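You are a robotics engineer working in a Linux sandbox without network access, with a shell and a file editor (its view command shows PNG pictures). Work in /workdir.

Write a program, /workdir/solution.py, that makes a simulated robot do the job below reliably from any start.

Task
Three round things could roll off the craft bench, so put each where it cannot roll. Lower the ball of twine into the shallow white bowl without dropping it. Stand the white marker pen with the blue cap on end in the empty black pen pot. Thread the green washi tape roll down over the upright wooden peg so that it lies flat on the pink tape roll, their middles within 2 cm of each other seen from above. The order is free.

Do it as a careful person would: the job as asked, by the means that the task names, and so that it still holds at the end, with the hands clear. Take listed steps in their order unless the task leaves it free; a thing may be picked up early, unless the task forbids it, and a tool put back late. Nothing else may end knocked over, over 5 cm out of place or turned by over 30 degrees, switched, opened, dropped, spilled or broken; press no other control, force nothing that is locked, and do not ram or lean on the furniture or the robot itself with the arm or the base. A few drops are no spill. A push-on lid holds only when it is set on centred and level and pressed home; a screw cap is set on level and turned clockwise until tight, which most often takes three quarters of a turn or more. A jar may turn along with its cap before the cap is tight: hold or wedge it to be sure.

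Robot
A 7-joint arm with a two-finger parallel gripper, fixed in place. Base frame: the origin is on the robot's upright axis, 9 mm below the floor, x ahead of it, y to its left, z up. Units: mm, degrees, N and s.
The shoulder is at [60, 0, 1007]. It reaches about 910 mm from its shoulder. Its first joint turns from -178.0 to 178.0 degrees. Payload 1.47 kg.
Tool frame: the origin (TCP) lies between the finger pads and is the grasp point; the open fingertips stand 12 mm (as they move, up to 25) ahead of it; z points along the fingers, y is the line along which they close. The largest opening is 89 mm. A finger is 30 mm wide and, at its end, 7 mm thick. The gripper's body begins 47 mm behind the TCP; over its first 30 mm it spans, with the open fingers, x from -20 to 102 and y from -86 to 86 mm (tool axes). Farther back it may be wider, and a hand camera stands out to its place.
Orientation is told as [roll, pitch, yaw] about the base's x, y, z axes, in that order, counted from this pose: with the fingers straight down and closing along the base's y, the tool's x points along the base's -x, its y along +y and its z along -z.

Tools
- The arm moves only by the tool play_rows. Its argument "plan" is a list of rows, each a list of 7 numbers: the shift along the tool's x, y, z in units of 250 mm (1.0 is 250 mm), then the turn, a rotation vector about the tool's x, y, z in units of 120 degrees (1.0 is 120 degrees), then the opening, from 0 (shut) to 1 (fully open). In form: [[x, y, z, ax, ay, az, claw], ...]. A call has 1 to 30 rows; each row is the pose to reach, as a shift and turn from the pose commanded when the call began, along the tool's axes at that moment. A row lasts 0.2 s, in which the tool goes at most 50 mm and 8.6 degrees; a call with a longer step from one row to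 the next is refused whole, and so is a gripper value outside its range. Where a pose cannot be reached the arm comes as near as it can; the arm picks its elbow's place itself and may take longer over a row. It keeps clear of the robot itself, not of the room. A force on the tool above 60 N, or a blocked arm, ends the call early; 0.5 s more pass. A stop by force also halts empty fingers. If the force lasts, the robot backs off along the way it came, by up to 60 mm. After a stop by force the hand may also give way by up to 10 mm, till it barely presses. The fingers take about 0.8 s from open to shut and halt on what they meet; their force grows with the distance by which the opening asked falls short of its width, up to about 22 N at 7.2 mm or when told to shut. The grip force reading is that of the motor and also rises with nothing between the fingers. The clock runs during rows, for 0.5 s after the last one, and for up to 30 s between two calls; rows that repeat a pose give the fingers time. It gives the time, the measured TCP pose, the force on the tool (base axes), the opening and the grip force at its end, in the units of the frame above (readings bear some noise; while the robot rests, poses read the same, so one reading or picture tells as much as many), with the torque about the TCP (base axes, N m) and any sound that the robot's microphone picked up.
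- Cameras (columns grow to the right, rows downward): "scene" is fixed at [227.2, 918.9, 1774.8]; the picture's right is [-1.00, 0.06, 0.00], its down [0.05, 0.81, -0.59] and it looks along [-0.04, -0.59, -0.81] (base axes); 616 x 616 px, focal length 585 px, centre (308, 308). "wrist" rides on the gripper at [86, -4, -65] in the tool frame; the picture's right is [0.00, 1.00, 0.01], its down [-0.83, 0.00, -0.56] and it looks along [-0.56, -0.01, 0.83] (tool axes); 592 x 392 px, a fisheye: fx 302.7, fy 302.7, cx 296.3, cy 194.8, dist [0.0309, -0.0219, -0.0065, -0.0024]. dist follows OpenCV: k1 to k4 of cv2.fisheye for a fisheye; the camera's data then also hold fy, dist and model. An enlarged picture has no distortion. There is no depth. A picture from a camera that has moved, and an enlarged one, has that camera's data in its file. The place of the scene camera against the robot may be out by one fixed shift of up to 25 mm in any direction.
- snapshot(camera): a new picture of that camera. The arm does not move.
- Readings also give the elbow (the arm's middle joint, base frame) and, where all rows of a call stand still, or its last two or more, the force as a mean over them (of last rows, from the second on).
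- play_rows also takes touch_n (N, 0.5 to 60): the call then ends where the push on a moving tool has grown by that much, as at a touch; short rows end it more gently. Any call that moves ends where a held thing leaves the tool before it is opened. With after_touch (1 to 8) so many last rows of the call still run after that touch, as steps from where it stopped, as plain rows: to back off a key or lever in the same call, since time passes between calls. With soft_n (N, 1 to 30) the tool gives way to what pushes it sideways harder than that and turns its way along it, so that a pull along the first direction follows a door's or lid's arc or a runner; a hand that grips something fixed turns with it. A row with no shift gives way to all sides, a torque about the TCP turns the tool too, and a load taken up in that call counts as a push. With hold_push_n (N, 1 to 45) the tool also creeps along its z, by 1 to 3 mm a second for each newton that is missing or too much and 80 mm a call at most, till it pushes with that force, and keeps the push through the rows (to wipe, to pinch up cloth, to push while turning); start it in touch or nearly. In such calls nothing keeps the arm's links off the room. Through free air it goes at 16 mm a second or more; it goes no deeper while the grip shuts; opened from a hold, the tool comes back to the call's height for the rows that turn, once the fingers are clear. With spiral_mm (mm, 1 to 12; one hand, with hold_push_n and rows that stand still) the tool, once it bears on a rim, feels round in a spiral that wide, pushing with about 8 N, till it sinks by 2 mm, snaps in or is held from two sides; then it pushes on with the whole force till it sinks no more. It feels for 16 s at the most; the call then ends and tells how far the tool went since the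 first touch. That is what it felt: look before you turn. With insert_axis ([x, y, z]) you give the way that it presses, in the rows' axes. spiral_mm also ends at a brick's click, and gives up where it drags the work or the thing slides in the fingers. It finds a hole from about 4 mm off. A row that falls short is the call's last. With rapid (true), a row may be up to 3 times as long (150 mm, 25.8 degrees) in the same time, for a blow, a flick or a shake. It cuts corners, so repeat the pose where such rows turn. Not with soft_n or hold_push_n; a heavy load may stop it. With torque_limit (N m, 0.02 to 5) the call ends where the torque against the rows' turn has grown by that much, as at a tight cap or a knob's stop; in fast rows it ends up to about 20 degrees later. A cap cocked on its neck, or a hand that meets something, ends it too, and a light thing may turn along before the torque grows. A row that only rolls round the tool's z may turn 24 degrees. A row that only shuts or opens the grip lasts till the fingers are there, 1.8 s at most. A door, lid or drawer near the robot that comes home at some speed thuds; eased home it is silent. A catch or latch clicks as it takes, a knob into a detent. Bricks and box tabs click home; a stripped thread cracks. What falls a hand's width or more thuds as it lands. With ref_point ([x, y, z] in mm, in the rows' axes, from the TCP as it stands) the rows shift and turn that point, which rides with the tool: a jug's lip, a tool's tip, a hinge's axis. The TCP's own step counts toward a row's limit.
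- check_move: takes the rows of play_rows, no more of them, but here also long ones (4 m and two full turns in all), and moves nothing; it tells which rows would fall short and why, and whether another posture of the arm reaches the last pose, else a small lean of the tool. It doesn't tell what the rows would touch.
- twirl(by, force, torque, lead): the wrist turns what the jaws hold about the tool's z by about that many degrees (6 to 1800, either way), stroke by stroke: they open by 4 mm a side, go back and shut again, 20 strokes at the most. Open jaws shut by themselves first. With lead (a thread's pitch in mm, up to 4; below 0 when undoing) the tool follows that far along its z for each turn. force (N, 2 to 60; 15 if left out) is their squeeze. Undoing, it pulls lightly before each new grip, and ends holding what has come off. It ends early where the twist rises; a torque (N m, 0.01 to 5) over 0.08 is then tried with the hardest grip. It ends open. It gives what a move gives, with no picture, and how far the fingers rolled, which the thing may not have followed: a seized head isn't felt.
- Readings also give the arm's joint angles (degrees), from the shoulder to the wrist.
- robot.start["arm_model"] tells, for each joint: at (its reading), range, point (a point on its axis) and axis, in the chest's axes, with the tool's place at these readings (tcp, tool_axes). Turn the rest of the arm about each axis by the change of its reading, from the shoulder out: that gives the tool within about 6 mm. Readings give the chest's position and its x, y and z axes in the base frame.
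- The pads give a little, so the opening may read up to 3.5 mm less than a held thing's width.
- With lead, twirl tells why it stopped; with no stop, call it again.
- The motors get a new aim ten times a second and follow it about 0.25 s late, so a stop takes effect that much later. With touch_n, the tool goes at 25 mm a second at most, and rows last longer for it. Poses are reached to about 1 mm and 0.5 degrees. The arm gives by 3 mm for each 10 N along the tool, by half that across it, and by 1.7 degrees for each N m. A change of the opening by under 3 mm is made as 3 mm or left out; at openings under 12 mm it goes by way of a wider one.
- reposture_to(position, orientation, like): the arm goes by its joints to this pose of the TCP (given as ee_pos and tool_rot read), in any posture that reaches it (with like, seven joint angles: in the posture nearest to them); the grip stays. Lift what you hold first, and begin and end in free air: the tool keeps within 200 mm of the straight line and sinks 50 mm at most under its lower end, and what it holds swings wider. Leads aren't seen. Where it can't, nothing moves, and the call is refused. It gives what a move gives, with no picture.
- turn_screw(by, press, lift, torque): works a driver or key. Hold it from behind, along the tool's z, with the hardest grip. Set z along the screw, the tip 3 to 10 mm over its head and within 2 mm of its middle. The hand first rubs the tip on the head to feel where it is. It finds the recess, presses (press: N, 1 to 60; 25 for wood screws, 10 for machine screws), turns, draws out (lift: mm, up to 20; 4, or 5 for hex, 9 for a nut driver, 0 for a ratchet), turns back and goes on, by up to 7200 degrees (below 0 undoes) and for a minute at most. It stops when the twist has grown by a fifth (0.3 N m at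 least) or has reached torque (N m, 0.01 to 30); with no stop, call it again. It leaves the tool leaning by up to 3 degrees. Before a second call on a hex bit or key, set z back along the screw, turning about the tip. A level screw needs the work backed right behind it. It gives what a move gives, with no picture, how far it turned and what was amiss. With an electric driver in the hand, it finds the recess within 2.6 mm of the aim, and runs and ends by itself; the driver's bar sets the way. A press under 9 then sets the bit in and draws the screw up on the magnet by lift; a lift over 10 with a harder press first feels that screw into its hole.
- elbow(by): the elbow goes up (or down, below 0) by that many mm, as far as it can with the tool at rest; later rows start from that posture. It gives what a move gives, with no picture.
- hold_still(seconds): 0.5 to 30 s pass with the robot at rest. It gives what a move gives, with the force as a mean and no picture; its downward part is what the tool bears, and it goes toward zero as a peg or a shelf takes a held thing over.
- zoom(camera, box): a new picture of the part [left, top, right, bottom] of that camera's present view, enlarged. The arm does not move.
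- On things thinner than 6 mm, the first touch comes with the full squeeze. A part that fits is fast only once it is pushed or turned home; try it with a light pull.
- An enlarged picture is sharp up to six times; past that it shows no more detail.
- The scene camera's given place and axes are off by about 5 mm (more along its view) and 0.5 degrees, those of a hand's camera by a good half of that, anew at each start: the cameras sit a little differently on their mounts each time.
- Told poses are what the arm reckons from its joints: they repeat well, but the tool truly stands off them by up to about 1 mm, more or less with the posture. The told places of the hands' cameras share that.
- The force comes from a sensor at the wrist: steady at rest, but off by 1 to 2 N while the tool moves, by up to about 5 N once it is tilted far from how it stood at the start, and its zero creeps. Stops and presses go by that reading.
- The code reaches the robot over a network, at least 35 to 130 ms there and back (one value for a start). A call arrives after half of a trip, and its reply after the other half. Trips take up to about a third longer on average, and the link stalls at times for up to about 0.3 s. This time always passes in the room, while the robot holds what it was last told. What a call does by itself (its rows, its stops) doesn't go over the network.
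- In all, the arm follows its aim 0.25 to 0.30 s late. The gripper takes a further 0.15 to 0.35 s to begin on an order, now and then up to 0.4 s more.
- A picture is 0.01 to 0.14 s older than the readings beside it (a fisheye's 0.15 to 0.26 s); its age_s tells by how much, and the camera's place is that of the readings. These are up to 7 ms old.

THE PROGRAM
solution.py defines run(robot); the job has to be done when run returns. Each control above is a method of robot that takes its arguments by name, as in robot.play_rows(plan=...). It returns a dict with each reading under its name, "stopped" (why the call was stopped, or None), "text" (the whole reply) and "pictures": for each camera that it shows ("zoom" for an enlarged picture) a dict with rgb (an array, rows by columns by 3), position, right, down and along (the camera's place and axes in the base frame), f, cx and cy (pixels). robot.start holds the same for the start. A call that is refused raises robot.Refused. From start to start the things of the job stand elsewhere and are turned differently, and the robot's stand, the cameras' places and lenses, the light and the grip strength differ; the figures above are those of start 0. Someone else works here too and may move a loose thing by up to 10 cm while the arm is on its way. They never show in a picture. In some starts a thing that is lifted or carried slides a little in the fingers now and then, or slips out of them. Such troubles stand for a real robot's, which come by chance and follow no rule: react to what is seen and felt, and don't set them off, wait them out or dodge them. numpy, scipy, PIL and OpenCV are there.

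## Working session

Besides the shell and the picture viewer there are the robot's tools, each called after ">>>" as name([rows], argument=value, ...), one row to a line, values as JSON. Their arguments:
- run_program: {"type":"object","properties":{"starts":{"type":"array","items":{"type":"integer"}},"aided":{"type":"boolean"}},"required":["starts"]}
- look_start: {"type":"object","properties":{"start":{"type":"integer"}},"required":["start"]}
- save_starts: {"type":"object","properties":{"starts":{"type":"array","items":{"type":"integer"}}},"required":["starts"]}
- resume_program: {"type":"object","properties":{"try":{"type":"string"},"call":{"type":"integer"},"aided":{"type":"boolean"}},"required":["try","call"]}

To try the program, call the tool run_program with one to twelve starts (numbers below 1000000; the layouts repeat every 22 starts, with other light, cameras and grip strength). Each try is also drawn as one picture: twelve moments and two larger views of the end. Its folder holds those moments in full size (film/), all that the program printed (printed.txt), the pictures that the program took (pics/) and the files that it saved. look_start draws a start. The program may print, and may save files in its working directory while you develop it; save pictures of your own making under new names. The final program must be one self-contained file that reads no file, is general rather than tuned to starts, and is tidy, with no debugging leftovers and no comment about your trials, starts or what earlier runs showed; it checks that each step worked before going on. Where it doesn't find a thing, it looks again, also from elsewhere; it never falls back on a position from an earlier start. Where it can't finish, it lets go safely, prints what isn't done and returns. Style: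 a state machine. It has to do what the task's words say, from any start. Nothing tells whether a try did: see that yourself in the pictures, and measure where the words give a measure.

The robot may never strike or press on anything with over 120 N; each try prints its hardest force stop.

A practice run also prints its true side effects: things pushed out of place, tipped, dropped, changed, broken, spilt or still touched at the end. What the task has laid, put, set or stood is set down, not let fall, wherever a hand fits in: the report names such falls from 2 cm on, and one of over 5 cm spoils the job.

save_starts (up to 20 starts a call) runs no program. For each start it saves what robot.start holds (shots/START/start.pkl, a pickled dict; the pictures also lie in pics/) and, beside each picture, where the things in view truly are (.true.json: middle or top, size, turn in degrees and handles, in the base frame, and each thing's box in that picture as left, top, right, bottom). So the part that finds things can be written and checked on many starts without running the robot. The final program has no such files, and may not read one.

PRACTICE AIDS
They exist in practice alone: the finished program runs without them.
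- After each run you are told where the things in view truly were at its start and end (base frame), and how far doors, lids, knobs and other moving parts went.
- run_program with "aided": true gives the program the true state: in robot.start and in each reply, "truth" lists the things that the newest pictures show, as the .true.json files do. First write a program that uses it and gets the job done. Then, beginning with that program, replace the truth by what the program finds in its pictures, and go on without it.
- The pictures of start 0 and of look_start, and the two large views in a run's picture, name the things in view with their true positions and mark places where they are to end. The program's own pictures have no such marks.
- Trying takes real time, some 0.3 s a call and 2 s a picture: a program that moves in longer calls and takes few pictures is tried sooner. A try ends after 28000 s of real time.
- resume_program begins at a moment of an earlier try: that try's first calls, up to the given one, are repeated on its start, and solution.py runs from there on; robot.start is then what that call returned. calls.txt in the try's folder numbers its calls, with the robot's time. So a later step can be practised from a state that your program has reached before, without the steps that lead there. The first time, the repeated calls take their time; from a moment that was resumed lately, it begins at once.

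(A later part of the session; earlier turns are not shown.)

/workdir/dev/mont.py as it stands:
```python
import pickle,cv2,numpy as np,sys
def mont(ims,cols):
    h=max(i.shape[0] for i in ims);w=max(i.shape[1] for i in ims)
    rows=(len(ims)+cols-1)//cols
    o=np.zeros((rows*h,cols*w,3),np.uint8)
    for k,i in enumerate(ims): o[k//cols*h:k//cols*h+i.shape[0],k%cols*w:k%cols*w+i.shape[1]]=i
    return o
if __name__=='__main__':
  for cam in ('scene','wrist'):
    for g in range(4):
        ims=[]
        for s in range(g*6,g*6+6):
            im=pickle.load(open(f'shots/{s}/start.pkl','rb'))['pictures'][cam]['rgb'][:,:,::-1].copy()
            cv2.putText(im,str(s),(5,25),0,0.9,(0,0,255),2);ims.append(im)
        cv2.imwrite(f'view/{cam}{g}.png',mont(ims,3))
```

View /workdir/view/scene2.png

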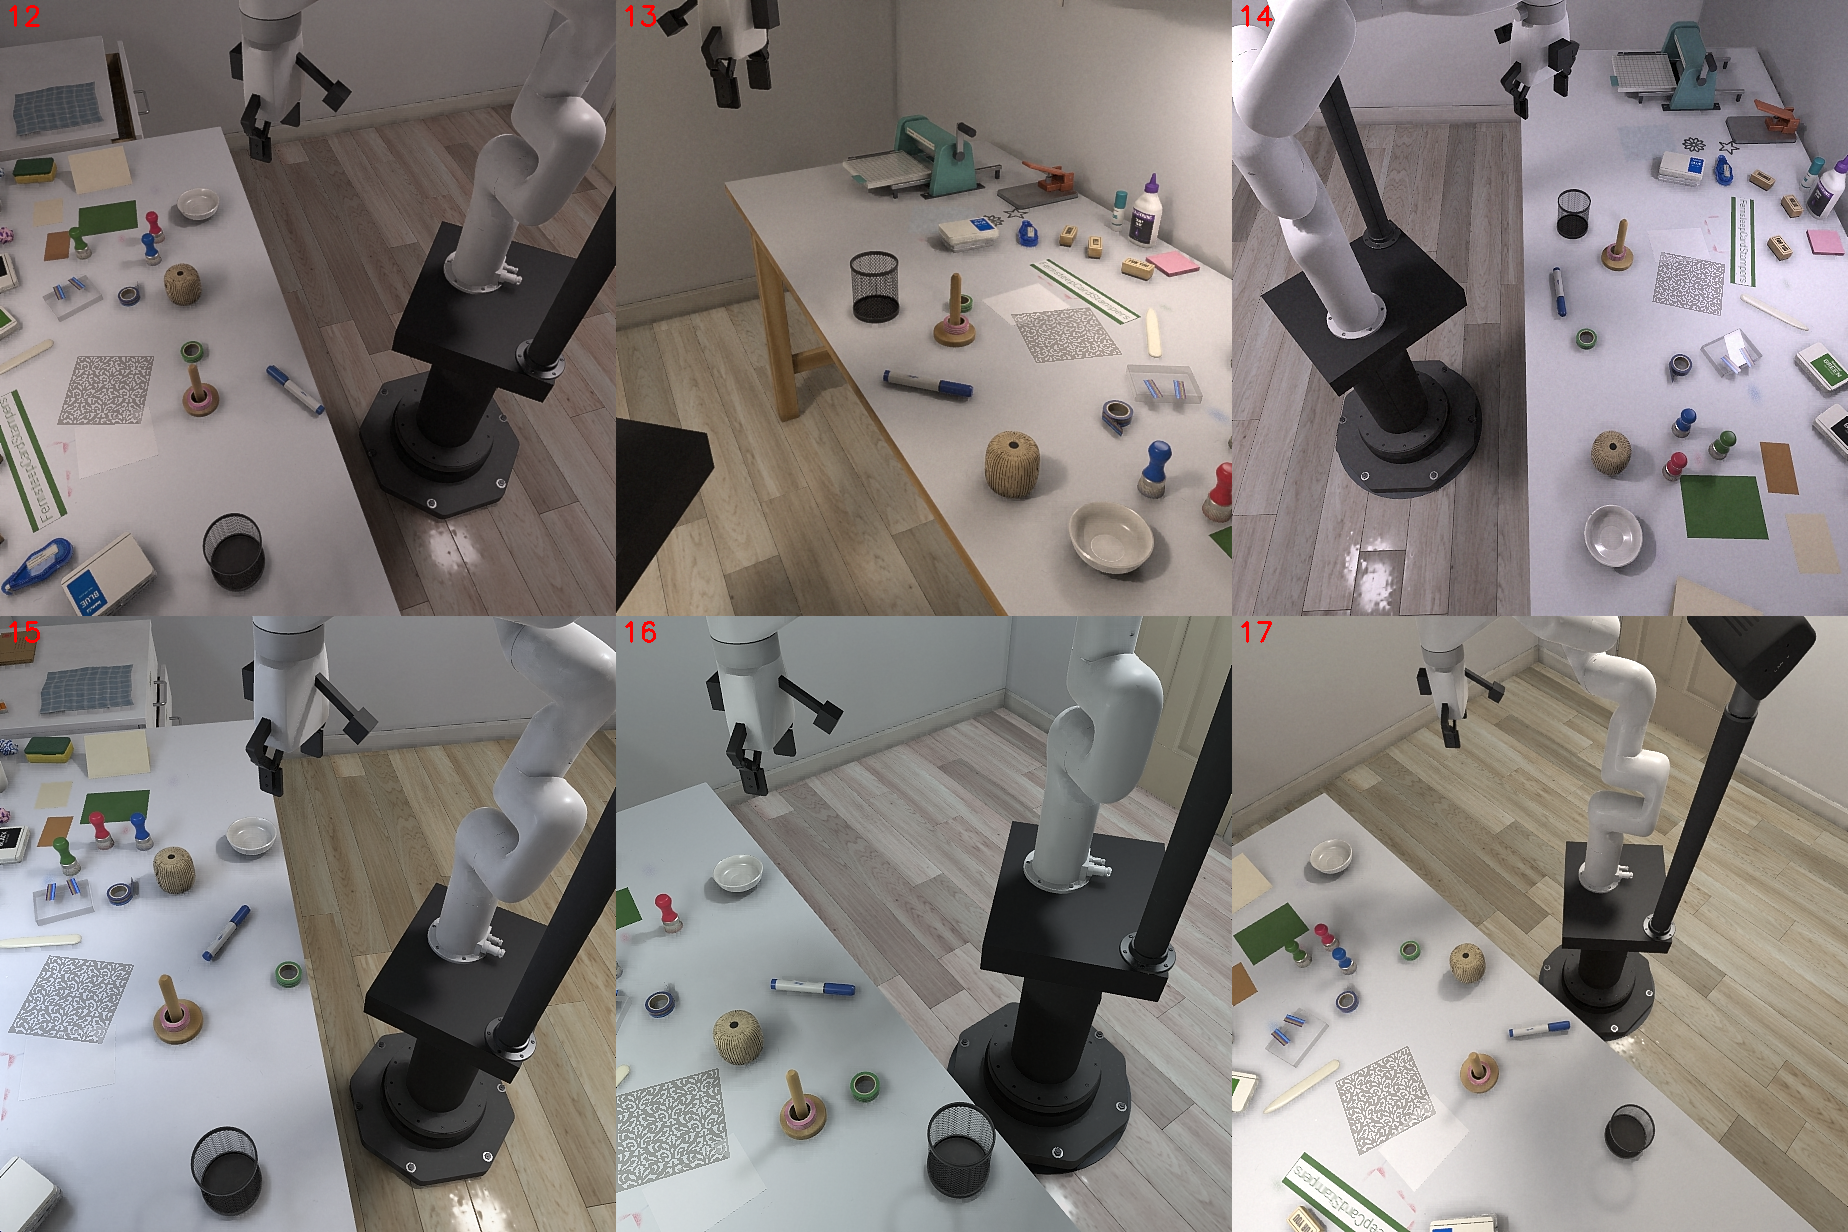

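View /workdir/view/wrist0.png

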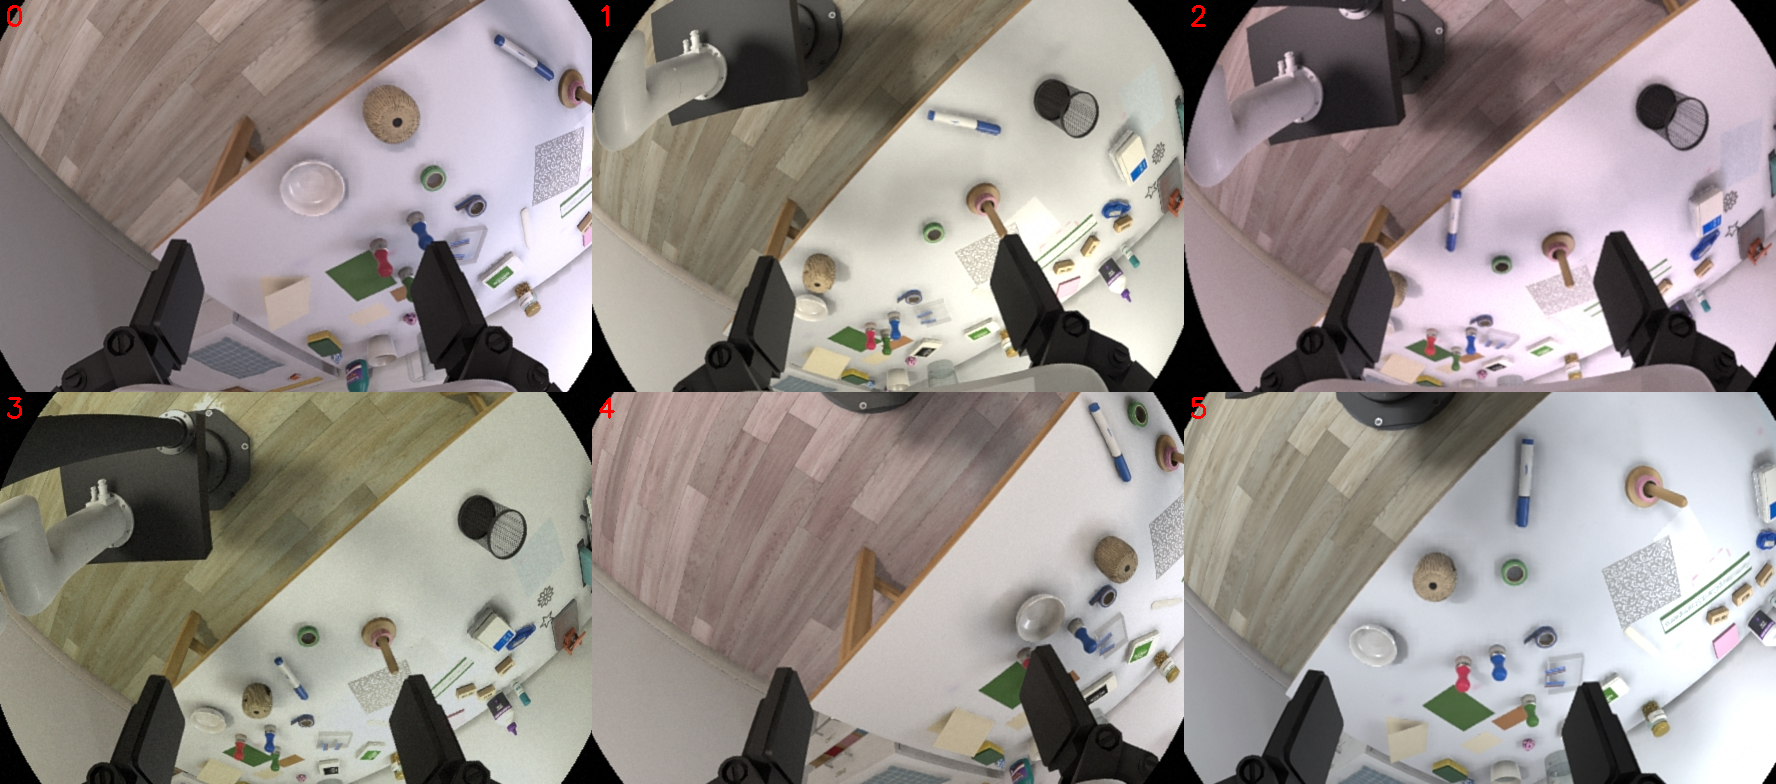

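```bash
cd /workdir; cat > dev/tr2.py <<'E'
import json,pickle,numpy as np
np.set_printoptions(precision=3,suppress=True,linewidth=200)
for s in range(0,24):
    d=pickle.load(open(f'shots/{s}/start.pkl','rb'))
    w=d['pictures']['wrist']
    print(s,d['joint angles'],d['elbow'],w['position']-d['ee_pos'],w['along'],w['f'],d['opening'])
names={}
for s in range(40):
  for c in ('scene','wrist'):
    for x in json.load(open(f'shots/{s}/pics/000_{c}.true.json'))['things']:
        names.setdefault(x['name'],x)
for n in names: print(names[n])
E
python3 dev/tr2.py; python3 -c "import torch" ; python3 -c "import sklearn"; pip list 2>/dev/null; which gcc g++ cc; free -g
```

```text
0 [-96.7, -46.9, 42.9, 87.1, 37.1, 124.6, 139.0] [116.9, 182.2, 1235.0] [-87.2  -5.3  65.9] [ 0.564 -0.009 -0.826] 302.7 88.7
1 [75.6, -9.7, 1.4, 79.6, 0.3, 110.0, -102.9] [59.0, 3.0, 1304.9] [-85.8  -1.6  65.2] [ 0.572  0.021 -0.82 ] 286.0 88.8
2 [84.5, -10.8, 0.8, 89.8, 0.2, 101.0, -94.7] [59.2, -3.0, 1304.9] [-83.8   0.2  64.8] [ 0.562  0.021 -0.827] 279.6 88.8
3 [90.8, -9.2, 4.5, 83.0, 0.8, 106.3, -84.6] [55.9, 5.0, 1304.9] [-92.   -2.9  64.7] [ 0.514  0.052 -0.856] 288.3 88.8
4 [-83.1, -49.1, 43.1, 100.7, 34.7, 115.0, 144.7] [72.0, 198.9, 1228.1] [-91.5  -6.6  71.2] [ 0.485 -0.054 -0.873] 302.5 88.8
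5 [41.3, -11.4, 1.8, 106.3, 0.4, 85.1, -137.0] [54.1, -3.0, 1305.0] [-89.3   2.9  69. ] [ 0.469  0.061 -0.881] 309.8 88.9
6 [72.6, -11.7, 1.2, 92.5, 0.2, 99.2, -106.2] [55.9, -6.8, 1304.9] [-88.5  -6.   69.5] [ 0.458 -0.016 -0.889] 279.9 88.9
7 [79.6, -46.5, -41.5, 112.1, -29.7, 104.1, -139.7] [61.0, -189.1, 1237.0] [-91.9  -7.7  64.8] [ 0.487  0.011 -0.873] 272.7 88.9
8 [52.8, -12.4, 0.7, 80.5, 0.1, 111.9, -126.5] [52.0, -8.9, 1303.8] [-87.1  -2.3  66.5] [ 0.489 -0.069 -0.87 ] 282.8 88.8
9 [83.3, -38.0, -39.3, 108.1, -23.5, 102.0, -134.7] [76.1, -151.0, 1263.0] [-89.9   2.2  66.4] [ 0.454 -0.012 -0.891] 296.9 88.9
10 [57.6, -0.2, 0.6, 97.7, 0.0, 82.5, -121.7] [86.9, 44.0, 1300.1] [-94.4   4.5  69.1] [ 0.547  0.067 -0.835] 298.5 88.9
11 [60.1, -11.7, -26.9, 100.9, -5.3, 89.6, -146.4] [73.9, -23.9, 1303.0] [-88.2  -3.9  70.4] [ 0.474  0.    -0.88 ] 285.5 89.0
12 [41.1, -12.1, -3.7, 102.8, -0.8, 89.2, -142.5] [54.1, -9.1, 1303.9] [-86.1  -5.6  65.3] [ 0.532 -0.06  -0.845] 309.1 88.8
13 [79.5, 4.7, 0.9, 85.6, -0.1, 89.6, -99.7] [73.0, 74.9, 1294.9] [-93.2   3.8  68.1] [ 0.514  0.028 -0.857] 288.5 88.8
14 [74.3, -3.5, 0.2, 93.4, 0.0, 90.0, -105.6] [69.0, 34.0, 1303.1] [-94.5  -0.7  70.1] [ 0.45   0.006 -0.893] 307.4 89.0
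15 [47.8, -16.9, 0.9, 90.0, 0.3, 107.0, -131.2] [36.1, -25.2, 1302.9] [-96.6  -6.5  70.1] [ 0.572 -0.063 -0.818] 284.3 88.7
16 [30.5, -0.3, 1.0, 102.7, 0.0, 77.6, -148.5] [103.0, 26.9, 1299.8] [-91.7  -3.5  70.3] [ 0.44  -0.048 -0.897] 273.3 88.8
17 [76.9, -26.5, -46.5, 82.9, -20.8, 114.7, -155.3] [75.2, -103.9, 1285.0] [-90.6  -1.   64.4] [ 0.539  0.044 -0.841] 310.7 88.8
18 [45.6, -11.3, -0.6, 106.8, -0.1, 84.5, -134.9] [55.9, -5.1, 1305.0] [-83.2  -2.5  64.9] [ 0.51  -0.015 -0.86 ] 277.7 88.8
19 [41.9, -10.4, -5.9, 96.8, -1.0, 93.5, -144.0] [62.8, -4.9, 1305.0] [-89.4  -5.8  67.6] [ 0.544 -0.012 -0.839] 280.3 88.8
20 [59.9, -30.7, -0.4, 133.4, -0.2, 77.4, -120.4] [7.9, -91.0, 1286.0] [-89.5  -0.3  70.4] [ 0.48  -0.019 -0.877] 289.9 89.0
21 [49.4, -9.4, 2.1, 99.9, 0.4, 89.5, -128.5] [60.9, 3.9, 1304.9] [-89.8  -1.3  64.9] [ 0.561 -0.058 -0.826] 279.8 88.7
22 [71.9, -37.1, -32.7, 109.1, -19.6, 102.6, -139.7] [43.0, -142.9, 1267.1] [-93.9   1.3  68.1] [ 0.572 -0.016 -0.82 ] 302.9 89.0
23 [36.9, -7.3, 0.3, 86.9, 0.0, 100.4, -142.8] [72.1, 8.9, 1304.0] [-92.8  -0.8  65. ] [ 0.54  -0.065 -0.839] 279.6 88.8
{'name': 'ball of twine', 'centre': [441.0, 136.0, 883.0], 'size': [76.0, 76.0, 73.0], 'yaw': -29.0, 'tilt': 0, 'foot_top_z': [846.0, 919.0], 'box': [146, 240, 188, 287]}
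{'name': 'bead dish', 'centre': [579.0, 25.0, 865.0], 'size': [108.0, 106.0, 38.0], 'yaw': -130.0, 'tilt': 0, 'foot_top_z': [846.0, 884.0], 'box': [80, 209, 132, 250]}
{'name': 'marker pen', 'centre': [322.0, 389.0, 856.0], 'size': [148.0, 22.0, 20.0], 'yaw': 76.0, 'tilt': 0, 'foot_top_z': [846.0, 866.0], 'box': [210, 339, 242, 415]}
{'name': 'pen pot', 'centre': [142.0, 738.0, 900.0], 'size': [88.0, 88.0, 108.0], 'yaw': 123.0, 'tilt': 0, 'foot_top_z': [846.0, 954.0], 'box': [314, 525, 382, 611]}
{'name': 'washi tape roll', 'centre': [567.0, 248.0, 854.0], 'size': [47.0, 47.0, 16.0], 'yaw': -116.0, 'tilt': 0, 'foot_top_z': [846.0, 862.0], 'box': [86, 308, 114, 332]}
{'name': 'tape peg stand', 'centre': [321.0, 612.0, 892.0], 'size': [78.0, 78.0, 122.0], 'yaw': -27.0, 'tilt': 0, 'foot_top_z': [831.0, 953.0], 'box': [450, 300, 493, 364]}
{'name': 'white card', 'centre': [484.0, 611.0, 729.0], 'size': [95.0, 125.0, 0.0], 'yaw': -47.0, 'tilt': 0, 'foot_top_z': [729.0, 730.0], 'box': [153, 310, 227, 358]}
{'name': 'blue blending brush', 'centre': [735.0, 269.0, 831.0], 'size': [35.0, 35.0, 81.0], 'yaw': -14.0, 'tilt': 0, 'foot_top_z': [791.0, 871.0], 'box': [391, 424, 418, 470]}
{'name': 'end of the washi roll', 'centre': [682.0, 341.0, 798.0], 'size': [46.0, 15.0, 0.0], 'yaw': -52.0, 'tilt': 90, 'foot_top_z': [791.0, 806.0]}
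{'name': 'red blending brush', 'centre': [697.0, 281.0, 752.0], 'size': [32.0, 32.0, 73.0], 'yaw': -46.0, 'tilt': 0, 'foot_top_z': [716.0, 789.0], 'box': [39, 278, 67, 317]}
{'name': 'damask stencil', 'centre': [557.0, 531.0, 730.0], 'size': [142.0, 142.0, 0.0], 'yaw': -66.0, 'tilt': 0, 'foot_top_z': [729.0, 730.0], 'box': [286, 476, 378, 575]}
{'name': 'washi tape strip', 'centre': [743.0, 401.0, 746.0], 'size': [42.0, 14.0, 0.0], 'yaw': -17.0, 'tilt': 0, 'foot_top_z': [746.0, 746.0], 'box': [186, 578, 214, 606]}
{'name': 'acrylic stamping block', 'centre': [731.0, 430.0, 738.0], 'size': [70.0, 93.0, 17.0], 'yaw': -26.0, 'tilt': 0, 'foot_top_z': [729.0, 746.0], 'box': [186, 553, 257, 616]}
               total        used        free      shared  buff/cache   available
Mem:               3           0           3           0           0           3
Swap:              0           0           0Traceback (most recent call last):
  File "<string>", line 1, in <module>
    import torch
ModuleNotFoundError: No module named 'torch'
Traceback (most recent call last):
  File "<string>", line 1, in <module>
    import sklearn
ModuleNotFoundError: No module named 'sklearn'
which: no gcc in (/usr/local/sbin:/usr/local/bin:/usr/sbin:/usr/bin:/sbin:/bin)
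which: no g++ in (/usr/local/sbin:/usr/local/bin:/usr/sbin:/usr/bin:/sbin:/bin)
which: no cc in (/usr/local/sbin:/usr/local/bin:/usr/sbin:/usr/bin:/sbin:/bin)
```

```bash
cd /workdir; cat > dev/base.py <<'E'
import time, pickle
import numpy as np, cv2
from scipy.spatial.transform import Rotation as Rot
R0=np.diag([-1.,1,-1])
def pose(r): return np.array(r['ee_pos'],float), Rot.from_euler('xyz',r['tool_rot'],degrees=True).as_matrix()@R0
def rpy(R): return [float(v) for v in Rot.from_matrix(R@R0).as_euler('xyz',degrees=True)]
def frame(az,tilt):
    a,t=np.radians([az,tilt]); h=np.array([np.cos(a),np.sin(a),0]); up=np.array([0,0,1.])
    z=h*np.sin(t)-up*np.cos(t); x=h*np.cos(t)+up*np.sin(t)
    return np.column_stack([x,np.cross(z,x),z])
class Arm:
    def __init__(s,robot): s.r=robot; s.last=robot.start; s.claw=1.
    def move(s,p=None,R=None,claw=None,step=45,ang=8,hold=0,**kw):
        p0,Ra=pose(s.last)
        p=p0 if p is None else np.array(p,float); R=Ra if R is None else R
        if claw is not None: s.claw=claw
        d=Ra.T@(p-p0); w=Rot.from_matrix(Ra.T@R).as_rotvec(degrees=True)
        n=max(1,int(np.ceil(max(np.linalg.norm(d)/step,np.linalg.norm(w)/ang))))
        rows=[[*(d*k/n/250),*(w*k/n/120),s.claw] for k in range(1,n+1)]
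        rows+=[rows[-1]]*hold
        rows=[[float(v) for v in r] for r in rows]
        s.last=s.r.play_rows(plan=rows[:30],**kw)
        if n>30 and not s.last['stopped']: return s.move(p,R,claw,step,ang,hold,**kw)
        return s.last
E
cp dev/base.py solution.py; cat >> solution.py <<'E'
def run(robot):
    A=Arm(robot)
    T={}
    for t in robot.start['truth']: print(t); T.setdefault(t['name'],t)
    tz=T['ball of twine']['foot_top_z'][0]
    t0=time.time()
    r=robot.reposture_to(position=[380,330,tz+330],orientation=rpy(frame(45,30)),like=[45,-10,0,90,0,70,0]); A.last=r
    print(time.time()-t0,r.keys(),r['text'])
    t0=time.time(); r=robot.snapshot(camera='wrist'); print(time.time()-t0,r.keys(),r['text'])
    t0=time.time(); r=robot.zoom(camera='wrist',box=[146,45,446,345]); print(time.time()-t0,r.keys(),r['text'],{k:(v if k!='rgb' else v.shape) for k,v in r['pictures']['zoom'].items()})
    t0=time.time(); r=robot.zoom(camera='wrist',box=[400,100,500,160]); print(time.time()-t0,r.keys(),r['text'],{k:(v if k!='rgb' else v.shape) for k,v in r['pictures']['zoom'].items()})
    t0=time.time(); r=robot.zoom(camera='wrist',box=[0,0,592,392]); print(time.time()-t0,r.keys(),r['text'],{k:(v if k!='rgb' else v.shape) for k,v in r['pictures']['zoom'].items()})
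    for n in ('ball of twine','bead dish','marker pen','pen pot','washi tape roll','tape peg stand'):
        if n in T and 'box' in T[n]:
            c=robot.start['pictures']['scene']; d=np.array(T[n]['centre'])-c['position']
            u=c['cx']+c['f']*(d@c['right'])/(d@c['along']); v=c['cy']+c['f']*(d@c['down'])/(d@c['along'])
            r=robot.zoom(camera='scene',box=[int(max(0,u-50)),int(max(0,v-50)),int(min(616,u+50)),int(min(616,v+50))])
    print({k:(v if k!='rgb' else v.shape) for k,v in r['pictures']['zoom'].items()})
    t0=time.time(); r=robot.check_move(plan=[[0,0,1.,0,0,0,1],[0,0,3.,0,0,0,1]]); print(time.time()-t0,r)
    t0=time.time(); r=robot.check_move(plan=[[0,0,.2,0,0,0,1]]); print(time.time()-t0,r)
    c=robot.start['pictures']['scene']
    # show the gripper side-on and face-on to the scene camera
    P=np.array([330,330,tz+300.]); v=P+[0,0,80]-c['position']; v/=np.linalg.norm(v)
    z=np.array([0,0,-1.]); z-=v*(z@v); z/=np.linalg.norm(z)
    out=[]
    for name,y in (('side',-v),('face',np.cross(z,-v))):
        R=np.column_stack([np.cross(y,z),y,z])
        for claw in (1,0.5,0.2):
            t0=time.time(); r=A.move(P,R,claw=claw,hold=4); print(time.time()-t0,r.keys(),list(r['pictures']),r['text'])
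            d=P-R[:,2]*80-c['position']
            u=c['cx']+c['f']*(d@c['right'])/(d@c['along']); w=c['cy']+c['f']*(d@c['down'])/(d@c['along']); h=c['f']*140/(d@c['along'])
            q=robot.zoom(camera='scene',box=[int(max(0,u-h)),int(max(0,w-h)),int(min(616,u+h)),int(min(616,w+h))])
            out.append((name,claw,pose(r),r['opening'],dict(q['pictures']['zoom'])))
    pickle.dump(out,open('grip.pkl','wb'))
E
```

```text
(no output)
```

>>> run_program(starts=[20], aided=true)

```text
start 20: the program ran to its end; ended at 17 s after 19 calls; force stops 0; side effects: none; picture: runs/003_start20/film.png
truly, at the start (base frame, mm): ball of twine middle [611.0, 140.0, 751.0], turned -30.0 degrees; bead dish middle [760.0, 26.0, 735.0], turned -76.0 degrees; marker pen middle [460.0, 371.0, 725.0], turned -102.0 degrees; pen pot middle [263.0, 659.0, 760.0], turned -57.0 degrees; washi tape roll middle [568.0, 413.0, 725.0], turned -71.0 degrees; washi tape roll middle [437.0, 537.0, 736.0], turned 30.0 degrees; tape peg stand middle [438.0, 532.0, 778.0], turned -54.0 degrees
truly, at the end (base frame, mm): ball of twine middle [611.0, 140.0, 751.0], turned -30.0 degrees; bead dish middle [760.0, 26.0, 735.0], turned -76.0 degrees; marker pen middle [460.0, 371.0, 725.0], turned -102.0 degrees; pen pot middle [263.0, 659.0, 760.0], turned -57.0 degrees; washi tape roll middle [568.0, 413.0, 725.0], turned -71.0 degrees; washi tape roll middle [437.0, 537.0, 736.0], turned 30.0 degrees; tape peg stand middle [438.0, 532.0, 778.0], turned -54.0 degrees
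-101.1]
force: [0.0, -0.3, 0.2]
mean force: [-0.04, -0.26, 0.17]
ft_torque: [0.05, -0.02, 0.02]
opening: 17.9
finger_force: 0.0
joint angles: [-3.6, -27.2, 53.2, 126.8, 8.4, 61.7, -34.4]
elbow: [-42.9, 48.9, 1282.2]
joints allow a turn about the tool's z of: [40.0, -150.0]
chest position: [-0.0, 0.1, 1007.1]
chest axes: [[1.0, 0.0, 0.0], [0.0, 1.0, 0.0], [0.0, 0.0, 1.0]]
2.397014856338501 dict_keys(['stopped', 'text', 'time_s', 'ee_pos', 'tool_rot', 'force', 'mean force', 'ft_torque', 'opening', 'finger_force', 'joint angles', 'elbow', "joints allow a turn about the tool's z of", 'chest position', 'chest axes', 'truth', 'pictures']) [] time_s: 13.1
ee_pos: [330.1, 329.7, 1018.5]
tool_rot: [0.0, 16.3, 168.5]
force: [-0.2, -0.2, 0.2]
mean force: [-0.06, -0.13, 0.31]
ft_torque: [0.03, -0.03, 0.0]
opening: 89.0
finger_force: 0.1
joint angles: [-14.3, -35.2, 59.9, 126.0, 18.6, 64.3, 47.8]
elbow: [-71.3, 79.8, 1261.8]
joints allow a turn about the tool's z of: [0.0, -250.0]
chest position: [-0.0, 0.1, 1007.1]
chest axes: [[1.0, 0.0, 0.0], [0.0, 1.0, 0.0], [0.0, 0.0, 1.0]]
0.8816404342651367 dict_keys(['stopped', 'text', 'time_s', 'ee_pos', 'tool_rot', 'force', 'mean force', 'ft_torque', 'opening', 'finger_force', 'joint angles', 'elbow', "joints allow a turn about the tool's z of", 'chest position', 'chest axes', 'truth', 'pictures']) [] time_s: 14.8
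ee_pos: [329.8, 329.9, 1018.4]
tool_rot: [0.0, 16.8, 168.5]
force: [0.0, -0.1, -0.1]
mean force: [-0.06, -0.1, 0.05]
ft_torque: [0.01, -0.01, 0.0]
opening: 44.5
finger_force: 0.0
joint angles: [-14.1, -35.6, 60.0, 126.3, 18.6, 63.9, 47.9]
elbow: [-72.8, 80.1, 1261.1]
joints allow a turn about the tool's z of: [0.0, -250.0]
chest position: [-0.0, 0.1, 1007.1]
chest axes: [[1.0, 0.0, 0.0], [0.0, 1.0, 0.0], [0.0, 0.0, 1.0]]
0.9334490299224854 dict_keys(['stopped', 'text', 'time_s', 'ee_pos', 'tool_rot', 'force', 'mean force', 'ft_torque', 'opening', 'finger_force', 'joint angles', 'elbow', "joints allow a turn about the tool's z of", 'chest position', 'chest axes', 'truth', 'pictures']) [] time_s: 16.6
ee_pos: [329.8, 330.0, 1017.4]
tool_rot: [0.0, 16.3, 169.0]
force: [0.2, -0.2, 0.2]
mean force: [0.04, -0.18, 0.19]
ft_torque: [0.03, 0.02, 0.01]
opening: 17.3
finger_force: 0.1
joint angles: [-14.0, -35.1, 59.8, 126.3, 18.6, 63.9, 47.3]
elbow: [-71.2, 80.0, 1261.8]
joints allow a turn about the tool's z of: [0.0, -250.0]
chest position: [-0.0, 0.1, 1007.1]
chest axes: [[1.0, 0.0, 0.0], [0.0, 1.0, 0.0], [0.0, 0.0, 1.0]]
```

```bash
cd /workdir; ls runs/003_start20 runs/003_start20/pics; head -75 runs/003_start20/printed.txt | cut -c1-700 | tail -n +8 | grep -v chest | head -45; cat runs/003_start20/calls.txt | cut -c1-150
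```

```text
runs/003_start20:
calls.txt
film
film.png
grip.pkl
pics
printed.txt
solution.py

runs/003_start20/pics:
000_scene.json
000_scene.png
000_wrist.json
000_wrist.png
002_wrist.json
002_wrist.png
003_zoom.json
003_zoom.png
004_zoom.json
004_zoom.png
005_zoom.json
005_zoom.png
010_zoom.json
010_zoom.png
012_zoom.json
012_zoom.png
014_zoom.json
014_zoom.png
017_zoom.json
017_zoom.png
019_zoom.json
019_zoom.png
021_zoom.json
021_zoom.png
ee_pos: [380.0, 330.0, 1048.0]
tool_rot: [0.1, 29.9, -135.2]
force: [0.0, 0.0, 0.0]
ft_torque: [-0.01, -0.01, -0.01]
opening: 89.0
finger_force: 0.1
joint angles: [-1.3, -33.1, 41.6, 137.0, 35.1, 42.5, -24.5]
elbow: [-66.0, 38.1, 1274.0]
0.9208817481994629 dict_keys(['stopped', 'text', 'taken', 'truth', 'pictures']) taken
0.5861163139343262 dict_keys(['stopped', 'text', '1.60 times; it has an f, cx and cy of its own', 'truth', 'pictures']) 1.60 times; it has an f, cx and cy of its own {'position': array([ 409.4,  360.3, 1153.1]), 'right': array([ 0.692 , -0.7217, -0.014 ]), 'down': array([-0.7219, -0.6918, -0.0194]), 'along': array([ 0.0043,  0.0235, -0.9997]), 'f': 463.1, 'cx': 309.7, 'cy': 292.8, 'age_s': 0.194, 'rgb': (592, 592, 3)}
0.5635855197906494 dict_keys(['stopped', 'text', '4.10 times; it has an f, cx and cy of its own', 'truth', 'pictures']) 4.10 times; it has an f, cx and cy of its own {'position': array([ 409.3,  360.3, 1153.1]), 'right': array([ 0.6923, -0.7215, -0.0136]), 'down': array([-0.7217, -0.692 , -0.0194]), 'along': array([ 0.0046,  0.0232, -0.9997]), 'f': 1189.5, 'cx': -421.1, 'cy': 607.5, 'age_s': 0.184, 'rgb': (592, 592, 3)}
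0.6396284103393555 dict_keys(['stopped', 'text', '0.48 times; it has an f, cx and cy of its own', 'truth', 'pictures']) 0.48 times; it has an f, cx and cy of its own {'position': array([ 409.3,  360.3, 1153.1]), 'right': array([ 0.6924, -0.7214, -0.0134]), 'down': array([-0.7215, -0.6922, -0.0194]), 'along': array([ 0.0048,  0.0231, -0.9997]), 'f': 138.0, 'cx': 295.8, 'cy': 295.8, 'age_s': 0.183, 'rgb': (592, 592, 3)}
{'position': array([ 409.3,  360.3, 1153.1]), 'right': array([ 0.6924, -0.7214, -0.0134]), 'down': array([-0.7215, -0.6922, -0.0194]), 'along': array([ 0.0048,  0.0231, -0.9997]), 'f': 138.0, 'cx': 295.8, 'cy': 295.8, 'age_s': 0.183, 'rgb': (592, 592, 3)}
0.35477685928344727 {'stopped': None, 'text': 'would fall short: row 2 (row 2: the arm is stretched; short by 148.0 mm and 0.0 degrees; no clear posture reaches the last pose from here)', 'would fall short': 'row 2 (row 2: the arm is stretched; short by 148.0 mm and 0.0 degrees; no clear posture reaches the last pose from here)', 'truth': [{'name': 'ball of twine', 'centre': [611.0, 140.0, 751.0], 'size': [70.0, 70.0, 67.0], 'yaw': -30.0, 'tilt': 0, 'foot_top_z': [718.0, 785.0]}, {'name': 'bead dish', 'centre': [760.0, 26.0, 735.0], 'size': [99.0, 97.0, 35.0], 'yaw': -76.0, 'tilt': 0, 'foot_top_z': [718.0, 752.0]}, {'name': 'marker pen', 'centre': [460.0, 371.0, 725.0], 'size': [116.0, 18.0,
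0.09419798851013184 {'stopped': None, 'text': 'every row is in reach', 'every row is in reach': '', 'truth': [{'name': 'ball of twine', 'centre': [611.0, 140.0, 751.0], 'size': [70.0, 70.0, 67.0], 'yaw': -30.0, 'tilt': 0, 'foot_top_z': [718.0, 785.0]}, {'name': 'bead dish', 'centre': [760.0, 26.0, 735.0], 'size': [99.0, 97.0, 35.0], 'yaw': -76.0, 'tilt': 0, 'foot_top_z': [718.0, 752.0]}, {'name': 'marker pen', 'centre': [460.0, 371.0, 725.0], 'size': [116.0, 18.0, 15.0], 'yaw': -102.0, 'tilt': 0, 'foot_top_z': [718.0, 733.0]}, {'name': 'pen pot', 'centre': [263.0, 659.0, 760.0], 'size': [69.0, 69.0, 84.0], 'yaw': -57.0, 'tilt': 0, 'foot_top_z': [718.0, 802.0]}, {'name': 'washi tape roll', 'c
ee_pos: [330.1, 329.9, 1018.4]
tool_rot: [16.5, 0.0, -101.1]
force: [0.0, -0.2, 0.0]
mean force: [-0.1, -0.17, 0.08]
ft_torque: [0.03, 0.0, 0.0]
opening: 89.0
finger_force: 0.1
joint angles: [-3.7, -27.2, 53.2, 126.7, 8.4, 61.8, -34.4]
elbow: [-42.9, 48.9, 1282.2]
joints allow a turn about the tool's z of: [40.0, -150.0]
ee_pos: [330.2, 330.0, 1017.5]
tool_rot: [16.5, 0.0, -101.6]
force: [-0.1, -0.3, 0.2]
mean force: [-0.1, -0.31, 0.2]
ft_torque: [0.04, -0.02, 0.01]
opening: 44.8
finger_force: 0.2
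joint angles: [-3.9, -27.1, 53.4, 126.7, 8.3, 61.8, -33.8]
elbow: [-42.9, 48.9, 1282.2]
joints allow a turn about the tool's z of: [40.0, -150.0]
ee_pos: [330.2, 330.0, 1017.5]
tool_rot: [16.5, 0.0, -101.1]
force: [0.0, -0.3, 0.2]
mean force: [-0.04, -0.26, 0.17]
ft_torque: [0.05, -0.02, 0.02]
opening: 17.9
finger_force: 0.0
joint angles: [-3.6, -27.2, 53.2, 126.8, 8.4, 61.7, -34.4]
elbow: [-42.9, 48.9, 1282.2]
joints allow a turn about the tool's z of: [40.0, -150.0]
1 2.6 s reposture_to
2 2.7 s snapshot
3 2.8 s zoom
4 2.9 s zoom
5 3.0 s zoom
6 3.1 s check_move
7 3.2 s check_move
8 5.8 s play_rows
9 5.9 s zoom
10 7.5 s play_rows
11 7.6 s zoom
12 9.2 s play_rows
13 9.3 s zoom
14 13.1 s play_rows
15 13.2 s zoom
16 14.8 s play_rows
17 14.9 s zoom
18 16.6 s play_rows
19 16.6 s zoom
```

```bash
cd /workdir; cat > dev/g.py <<'E'
import pickle,cv2,numpy as np,sys
sys.path.insert(0,'dev')
from mont import mont
d=sys.argv[1]
o=pickle.load(open(d+'/grip.pkl','rb'))
ims=[]
for name,claw,(p,R),op,c in o:
    im=np.ascontiguousarray((255*(c['rgb'][:,:,::-1]/255.)**0.6).astype(np.uint8))
    def pr(q):
        d=p+R@np.array(q,float)-c['position']
        return (int(round(c['cx']+c['f']*(d@c['right'])/(d@c['along']))),int(round(c['cy']+c['f']*(d@c['down'])/(d@c['along']))))
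    for a in range(-140,141,20):
        for z in range(-220,41,20):
            q=[a,0,z] if name=='side' else [0,a,z]
            cv2.circle(im,pr(q),3 if (a%100==0 and z%100==0) else 1,(0,0,255) if a and z else (0,255,0),-1)
    cv2.putText(im,f'{name} {op}',(5,20),0,0.6,(255,0,0),2)
    ims.append(im)
cv2.imwrite('view/a.png',mont(ims,3))
cv2.imwrite('view/b.png',mont([cv2.imread(d+'/pics/'+n+'.png') for n in ('002_wrist','003_zoom','005_zoom')],3))
E
python3 dev/g.py runs/003_start20
```

```text
(no output)
```

View /workdir/view/a.png

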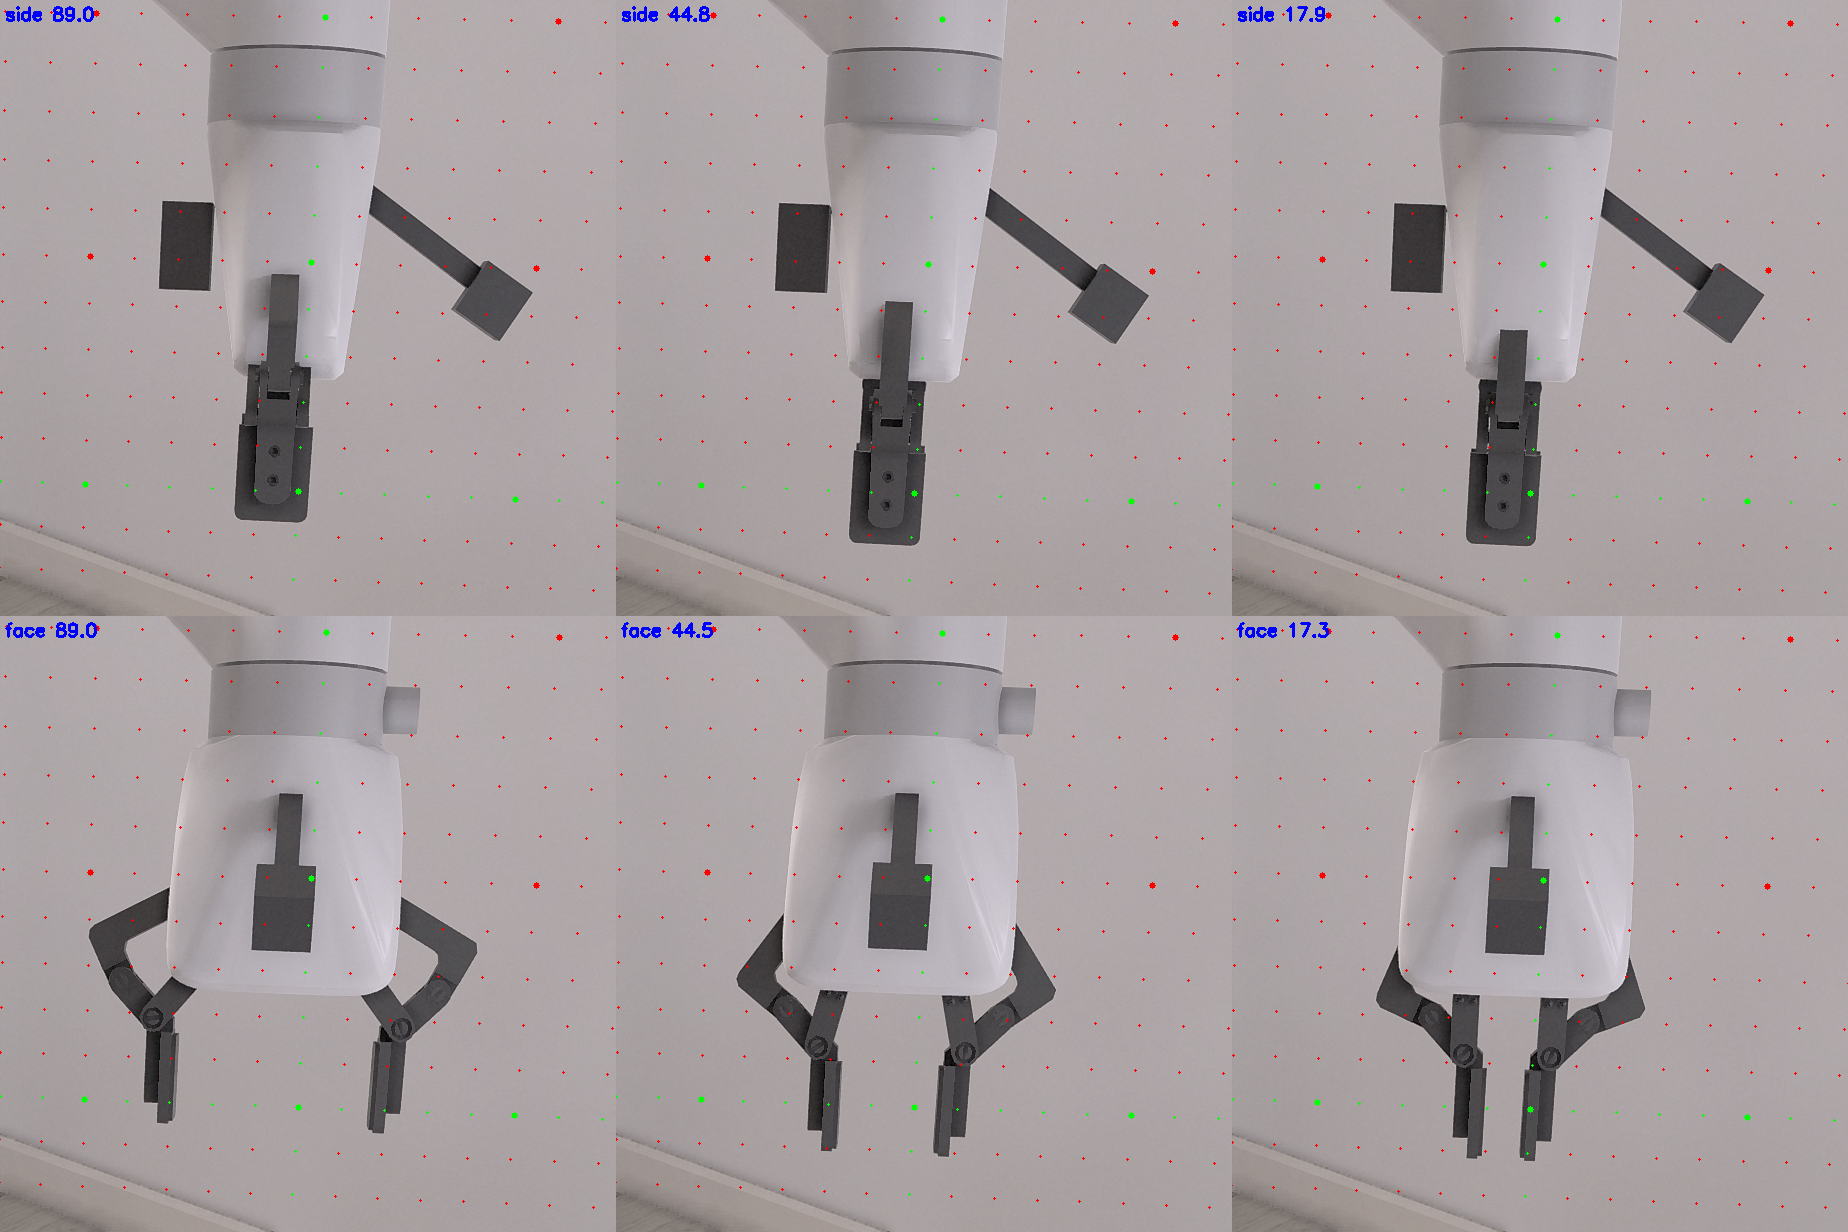

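View /workdir/view/b.png

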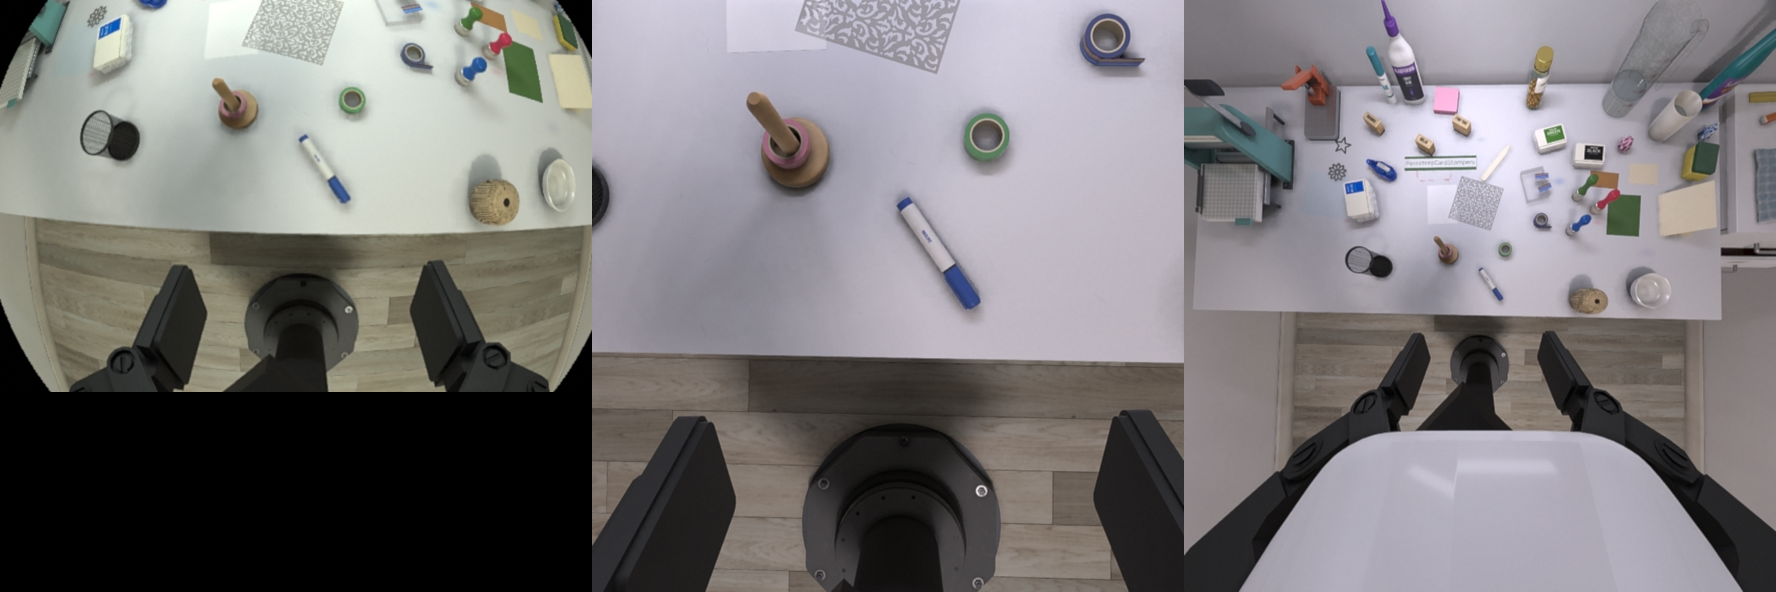

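```bash
cd /workdir; df -h . | tail -1; cat >> dev/base.py <<'E'
def fisheye(c,R,p,P):
    d=(np.atleast_2d(P)-p)@R
    rho=np.hypot(d[:,0],d[:,1]); th=np.arctan2(rho,d[:,2]); k=c['dist']
    td=th*(1+k[0]*th**2+k[1]*th**4+k[2]*th**6+k[3]*th**8)
    return np.stack([c['cx']+c['f']*td*d[:,0]/rho,c['cy']+c['fy']*td*d[:,1]/rho],1)
def fk(m,q):
    R=np.eye(3);t=np.zeros(3);ax=[];pt=[]
    for a,p,q0,qq in zip(m['axis'],m['point'],m['at'],q):
        a=np.array(a);p=np.array(p);ax.append(R@a);pt.append(R@p+t)
        r=Rot.from_rotvec(a*np.radians(qq-q0)).as_matrix()
        t=R@(p-r@p)+t;R=R@r
    return R@m['tcp']+t,R@np.array(m['tool_axes']).T,np.array(ax),np.array(pt)
def ik(m,p,R,q):
    q=np.array(q,float)
    for i in range(60):
        t,Rt,ax,pt=fk(m,q)
        e=np.r_[(p-t)/300,Rot.from_matrix(R@Rt.T).as_rotvec()]
        J=np.vstack([np.cross(ax,t-pt).T/300,ax.T])
        dq=J.T@np.linalg.solve(J@J.T+1e-3*np.eye(6),e)
        q+=np.degrees(dq*min(1,.3/max(1e-9,abs(dq).max())))
    return q
class Eye:
    def __init__(s,A):
        s.A=A; s.c=c=A.r.start['pictures']['wrist']; p,R=pose(A.r.start)
        s.t=R.T@(c['position']-p); s.R=R.T@np.column_stack([c['right'],c['down'],c['along']]); s.log=[]
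        s.lean=np.degrees(np.arctan2(-s.R[0,2],s.R[2,2]))
    def box(s,label,box):
        r=s.A.r.zoom(camera='wrist',box=[int(v) for v in box]); v=dict(r['pictures']['zoom'])
        v['rgb']=cv2.imencode('.png',v['rgb'])[1]
        s.log.append(dict(label=label,pic=v,truth=r.get('truth'),pose=pose(s.A.last),opening=s.A.last['opening'],q=s.A.last['joint angles'],mount=(s.t,s.R)))
        return r
    def on(s,label,P,rad):
        p,R=pose(s.A.last); d=np.random.RandomState(0).randn(300,3); d/=np.linalg.norm(d,axis=1)[:,None]
        uv=fisheye(s.c,R@s.R,p+R@s.t,np.array(P)+rad*d)
        return s.box(label,np.r_[np.maximum(uv.min(0),0),np.minimum(uv.max(0),[592,392])])
    def go(s,C,az,tilt):
        R=frame(az,tilt); return s.A.move(np.array(C)-R@s.t,R,hold=2)
def polar(az,r,z): return np.array([60+r*np.cos(np.radians(az)),r*np.sin(np.radians(az)),z])
def azof(p): return np.degrees(np.arctan2(p[1],p[0]-60))
E
cp dev/base.py solution.py; cat >> solution.py <<'E'
def run(robot):
    A=Arm(robot); E=Eye(A)
    L=robot.start['truth']; T=dict(zip(['ball','bowl','pen','pot','roll','peg'],L))
    tz=T['ball']['foot_top_z'][0]; p0,_=pose(robot.start); a0=azof(p0); zc=p0[2]+90
    tilt=E.lean-8
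    R=frame(a0,tilt); p=polar(a0,480,zc)-R@E.t
    q=ik(robot.start['arm_model'],p-robot.start['chest position'],R,[a0,-10,0,100,0,70,0])
    try:
        A.last=robot.reposture_to(position=list(map(float,p)),orientation=rpy(R),like=list(map(float,q)))
    except robot.Refused as e:
        print('REFUSED',e); return
    print(q.round(0),A.last['joint angles'],A.last['time_s'])
    E.box('wide0',[20,0,572,280])
    E.go(polar(a0,600,zc),a0,tilt); E.box('wide1',[20,0,572,280])
    azs=[-2,23,48,73,98]
    if a0>48: azs=azs[::-1]
    for a in azs:
        E.go(polar(a,520,zc),a,tilt); E.box('survey',[96,0,496,280])
    order=['pot','peg','roll','pen','ball','bowl']
    if a0>48: order=order[::-1]
    for n in order:
        c=np.array(T[n]['centre']); a=azof(c); h=np.array([np.cos(np.radians(a)),np.sin(np.radians(a)),0])
        back=max(0,np.hypot(c[0]-60,c[1])-740)
        E.go(np.r_[c[:2],tz+300]-h*back,a,E.lean-12+np.degrees(back/300)); E.on(n+'_top',c,110)
        if n in('roll','peg','bowl'):
            pp,RR=pose(A.last); E.on('fingers',pp,62)
        E.go(np.r_[c[:2],tz+300]-h*(130+back),a,E.lean-12+np.degrees(np.arctan2(130+back,tz+300-c[2]))); E.on(n+'_side',c,110)
    print(A.last['joint angles'],A.last['time_s'])
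    pickle.dump(E.log,open('log.pkl','wb'))
E
```

```text
/dev/vda        252G  1.5G   80G   2% /
```

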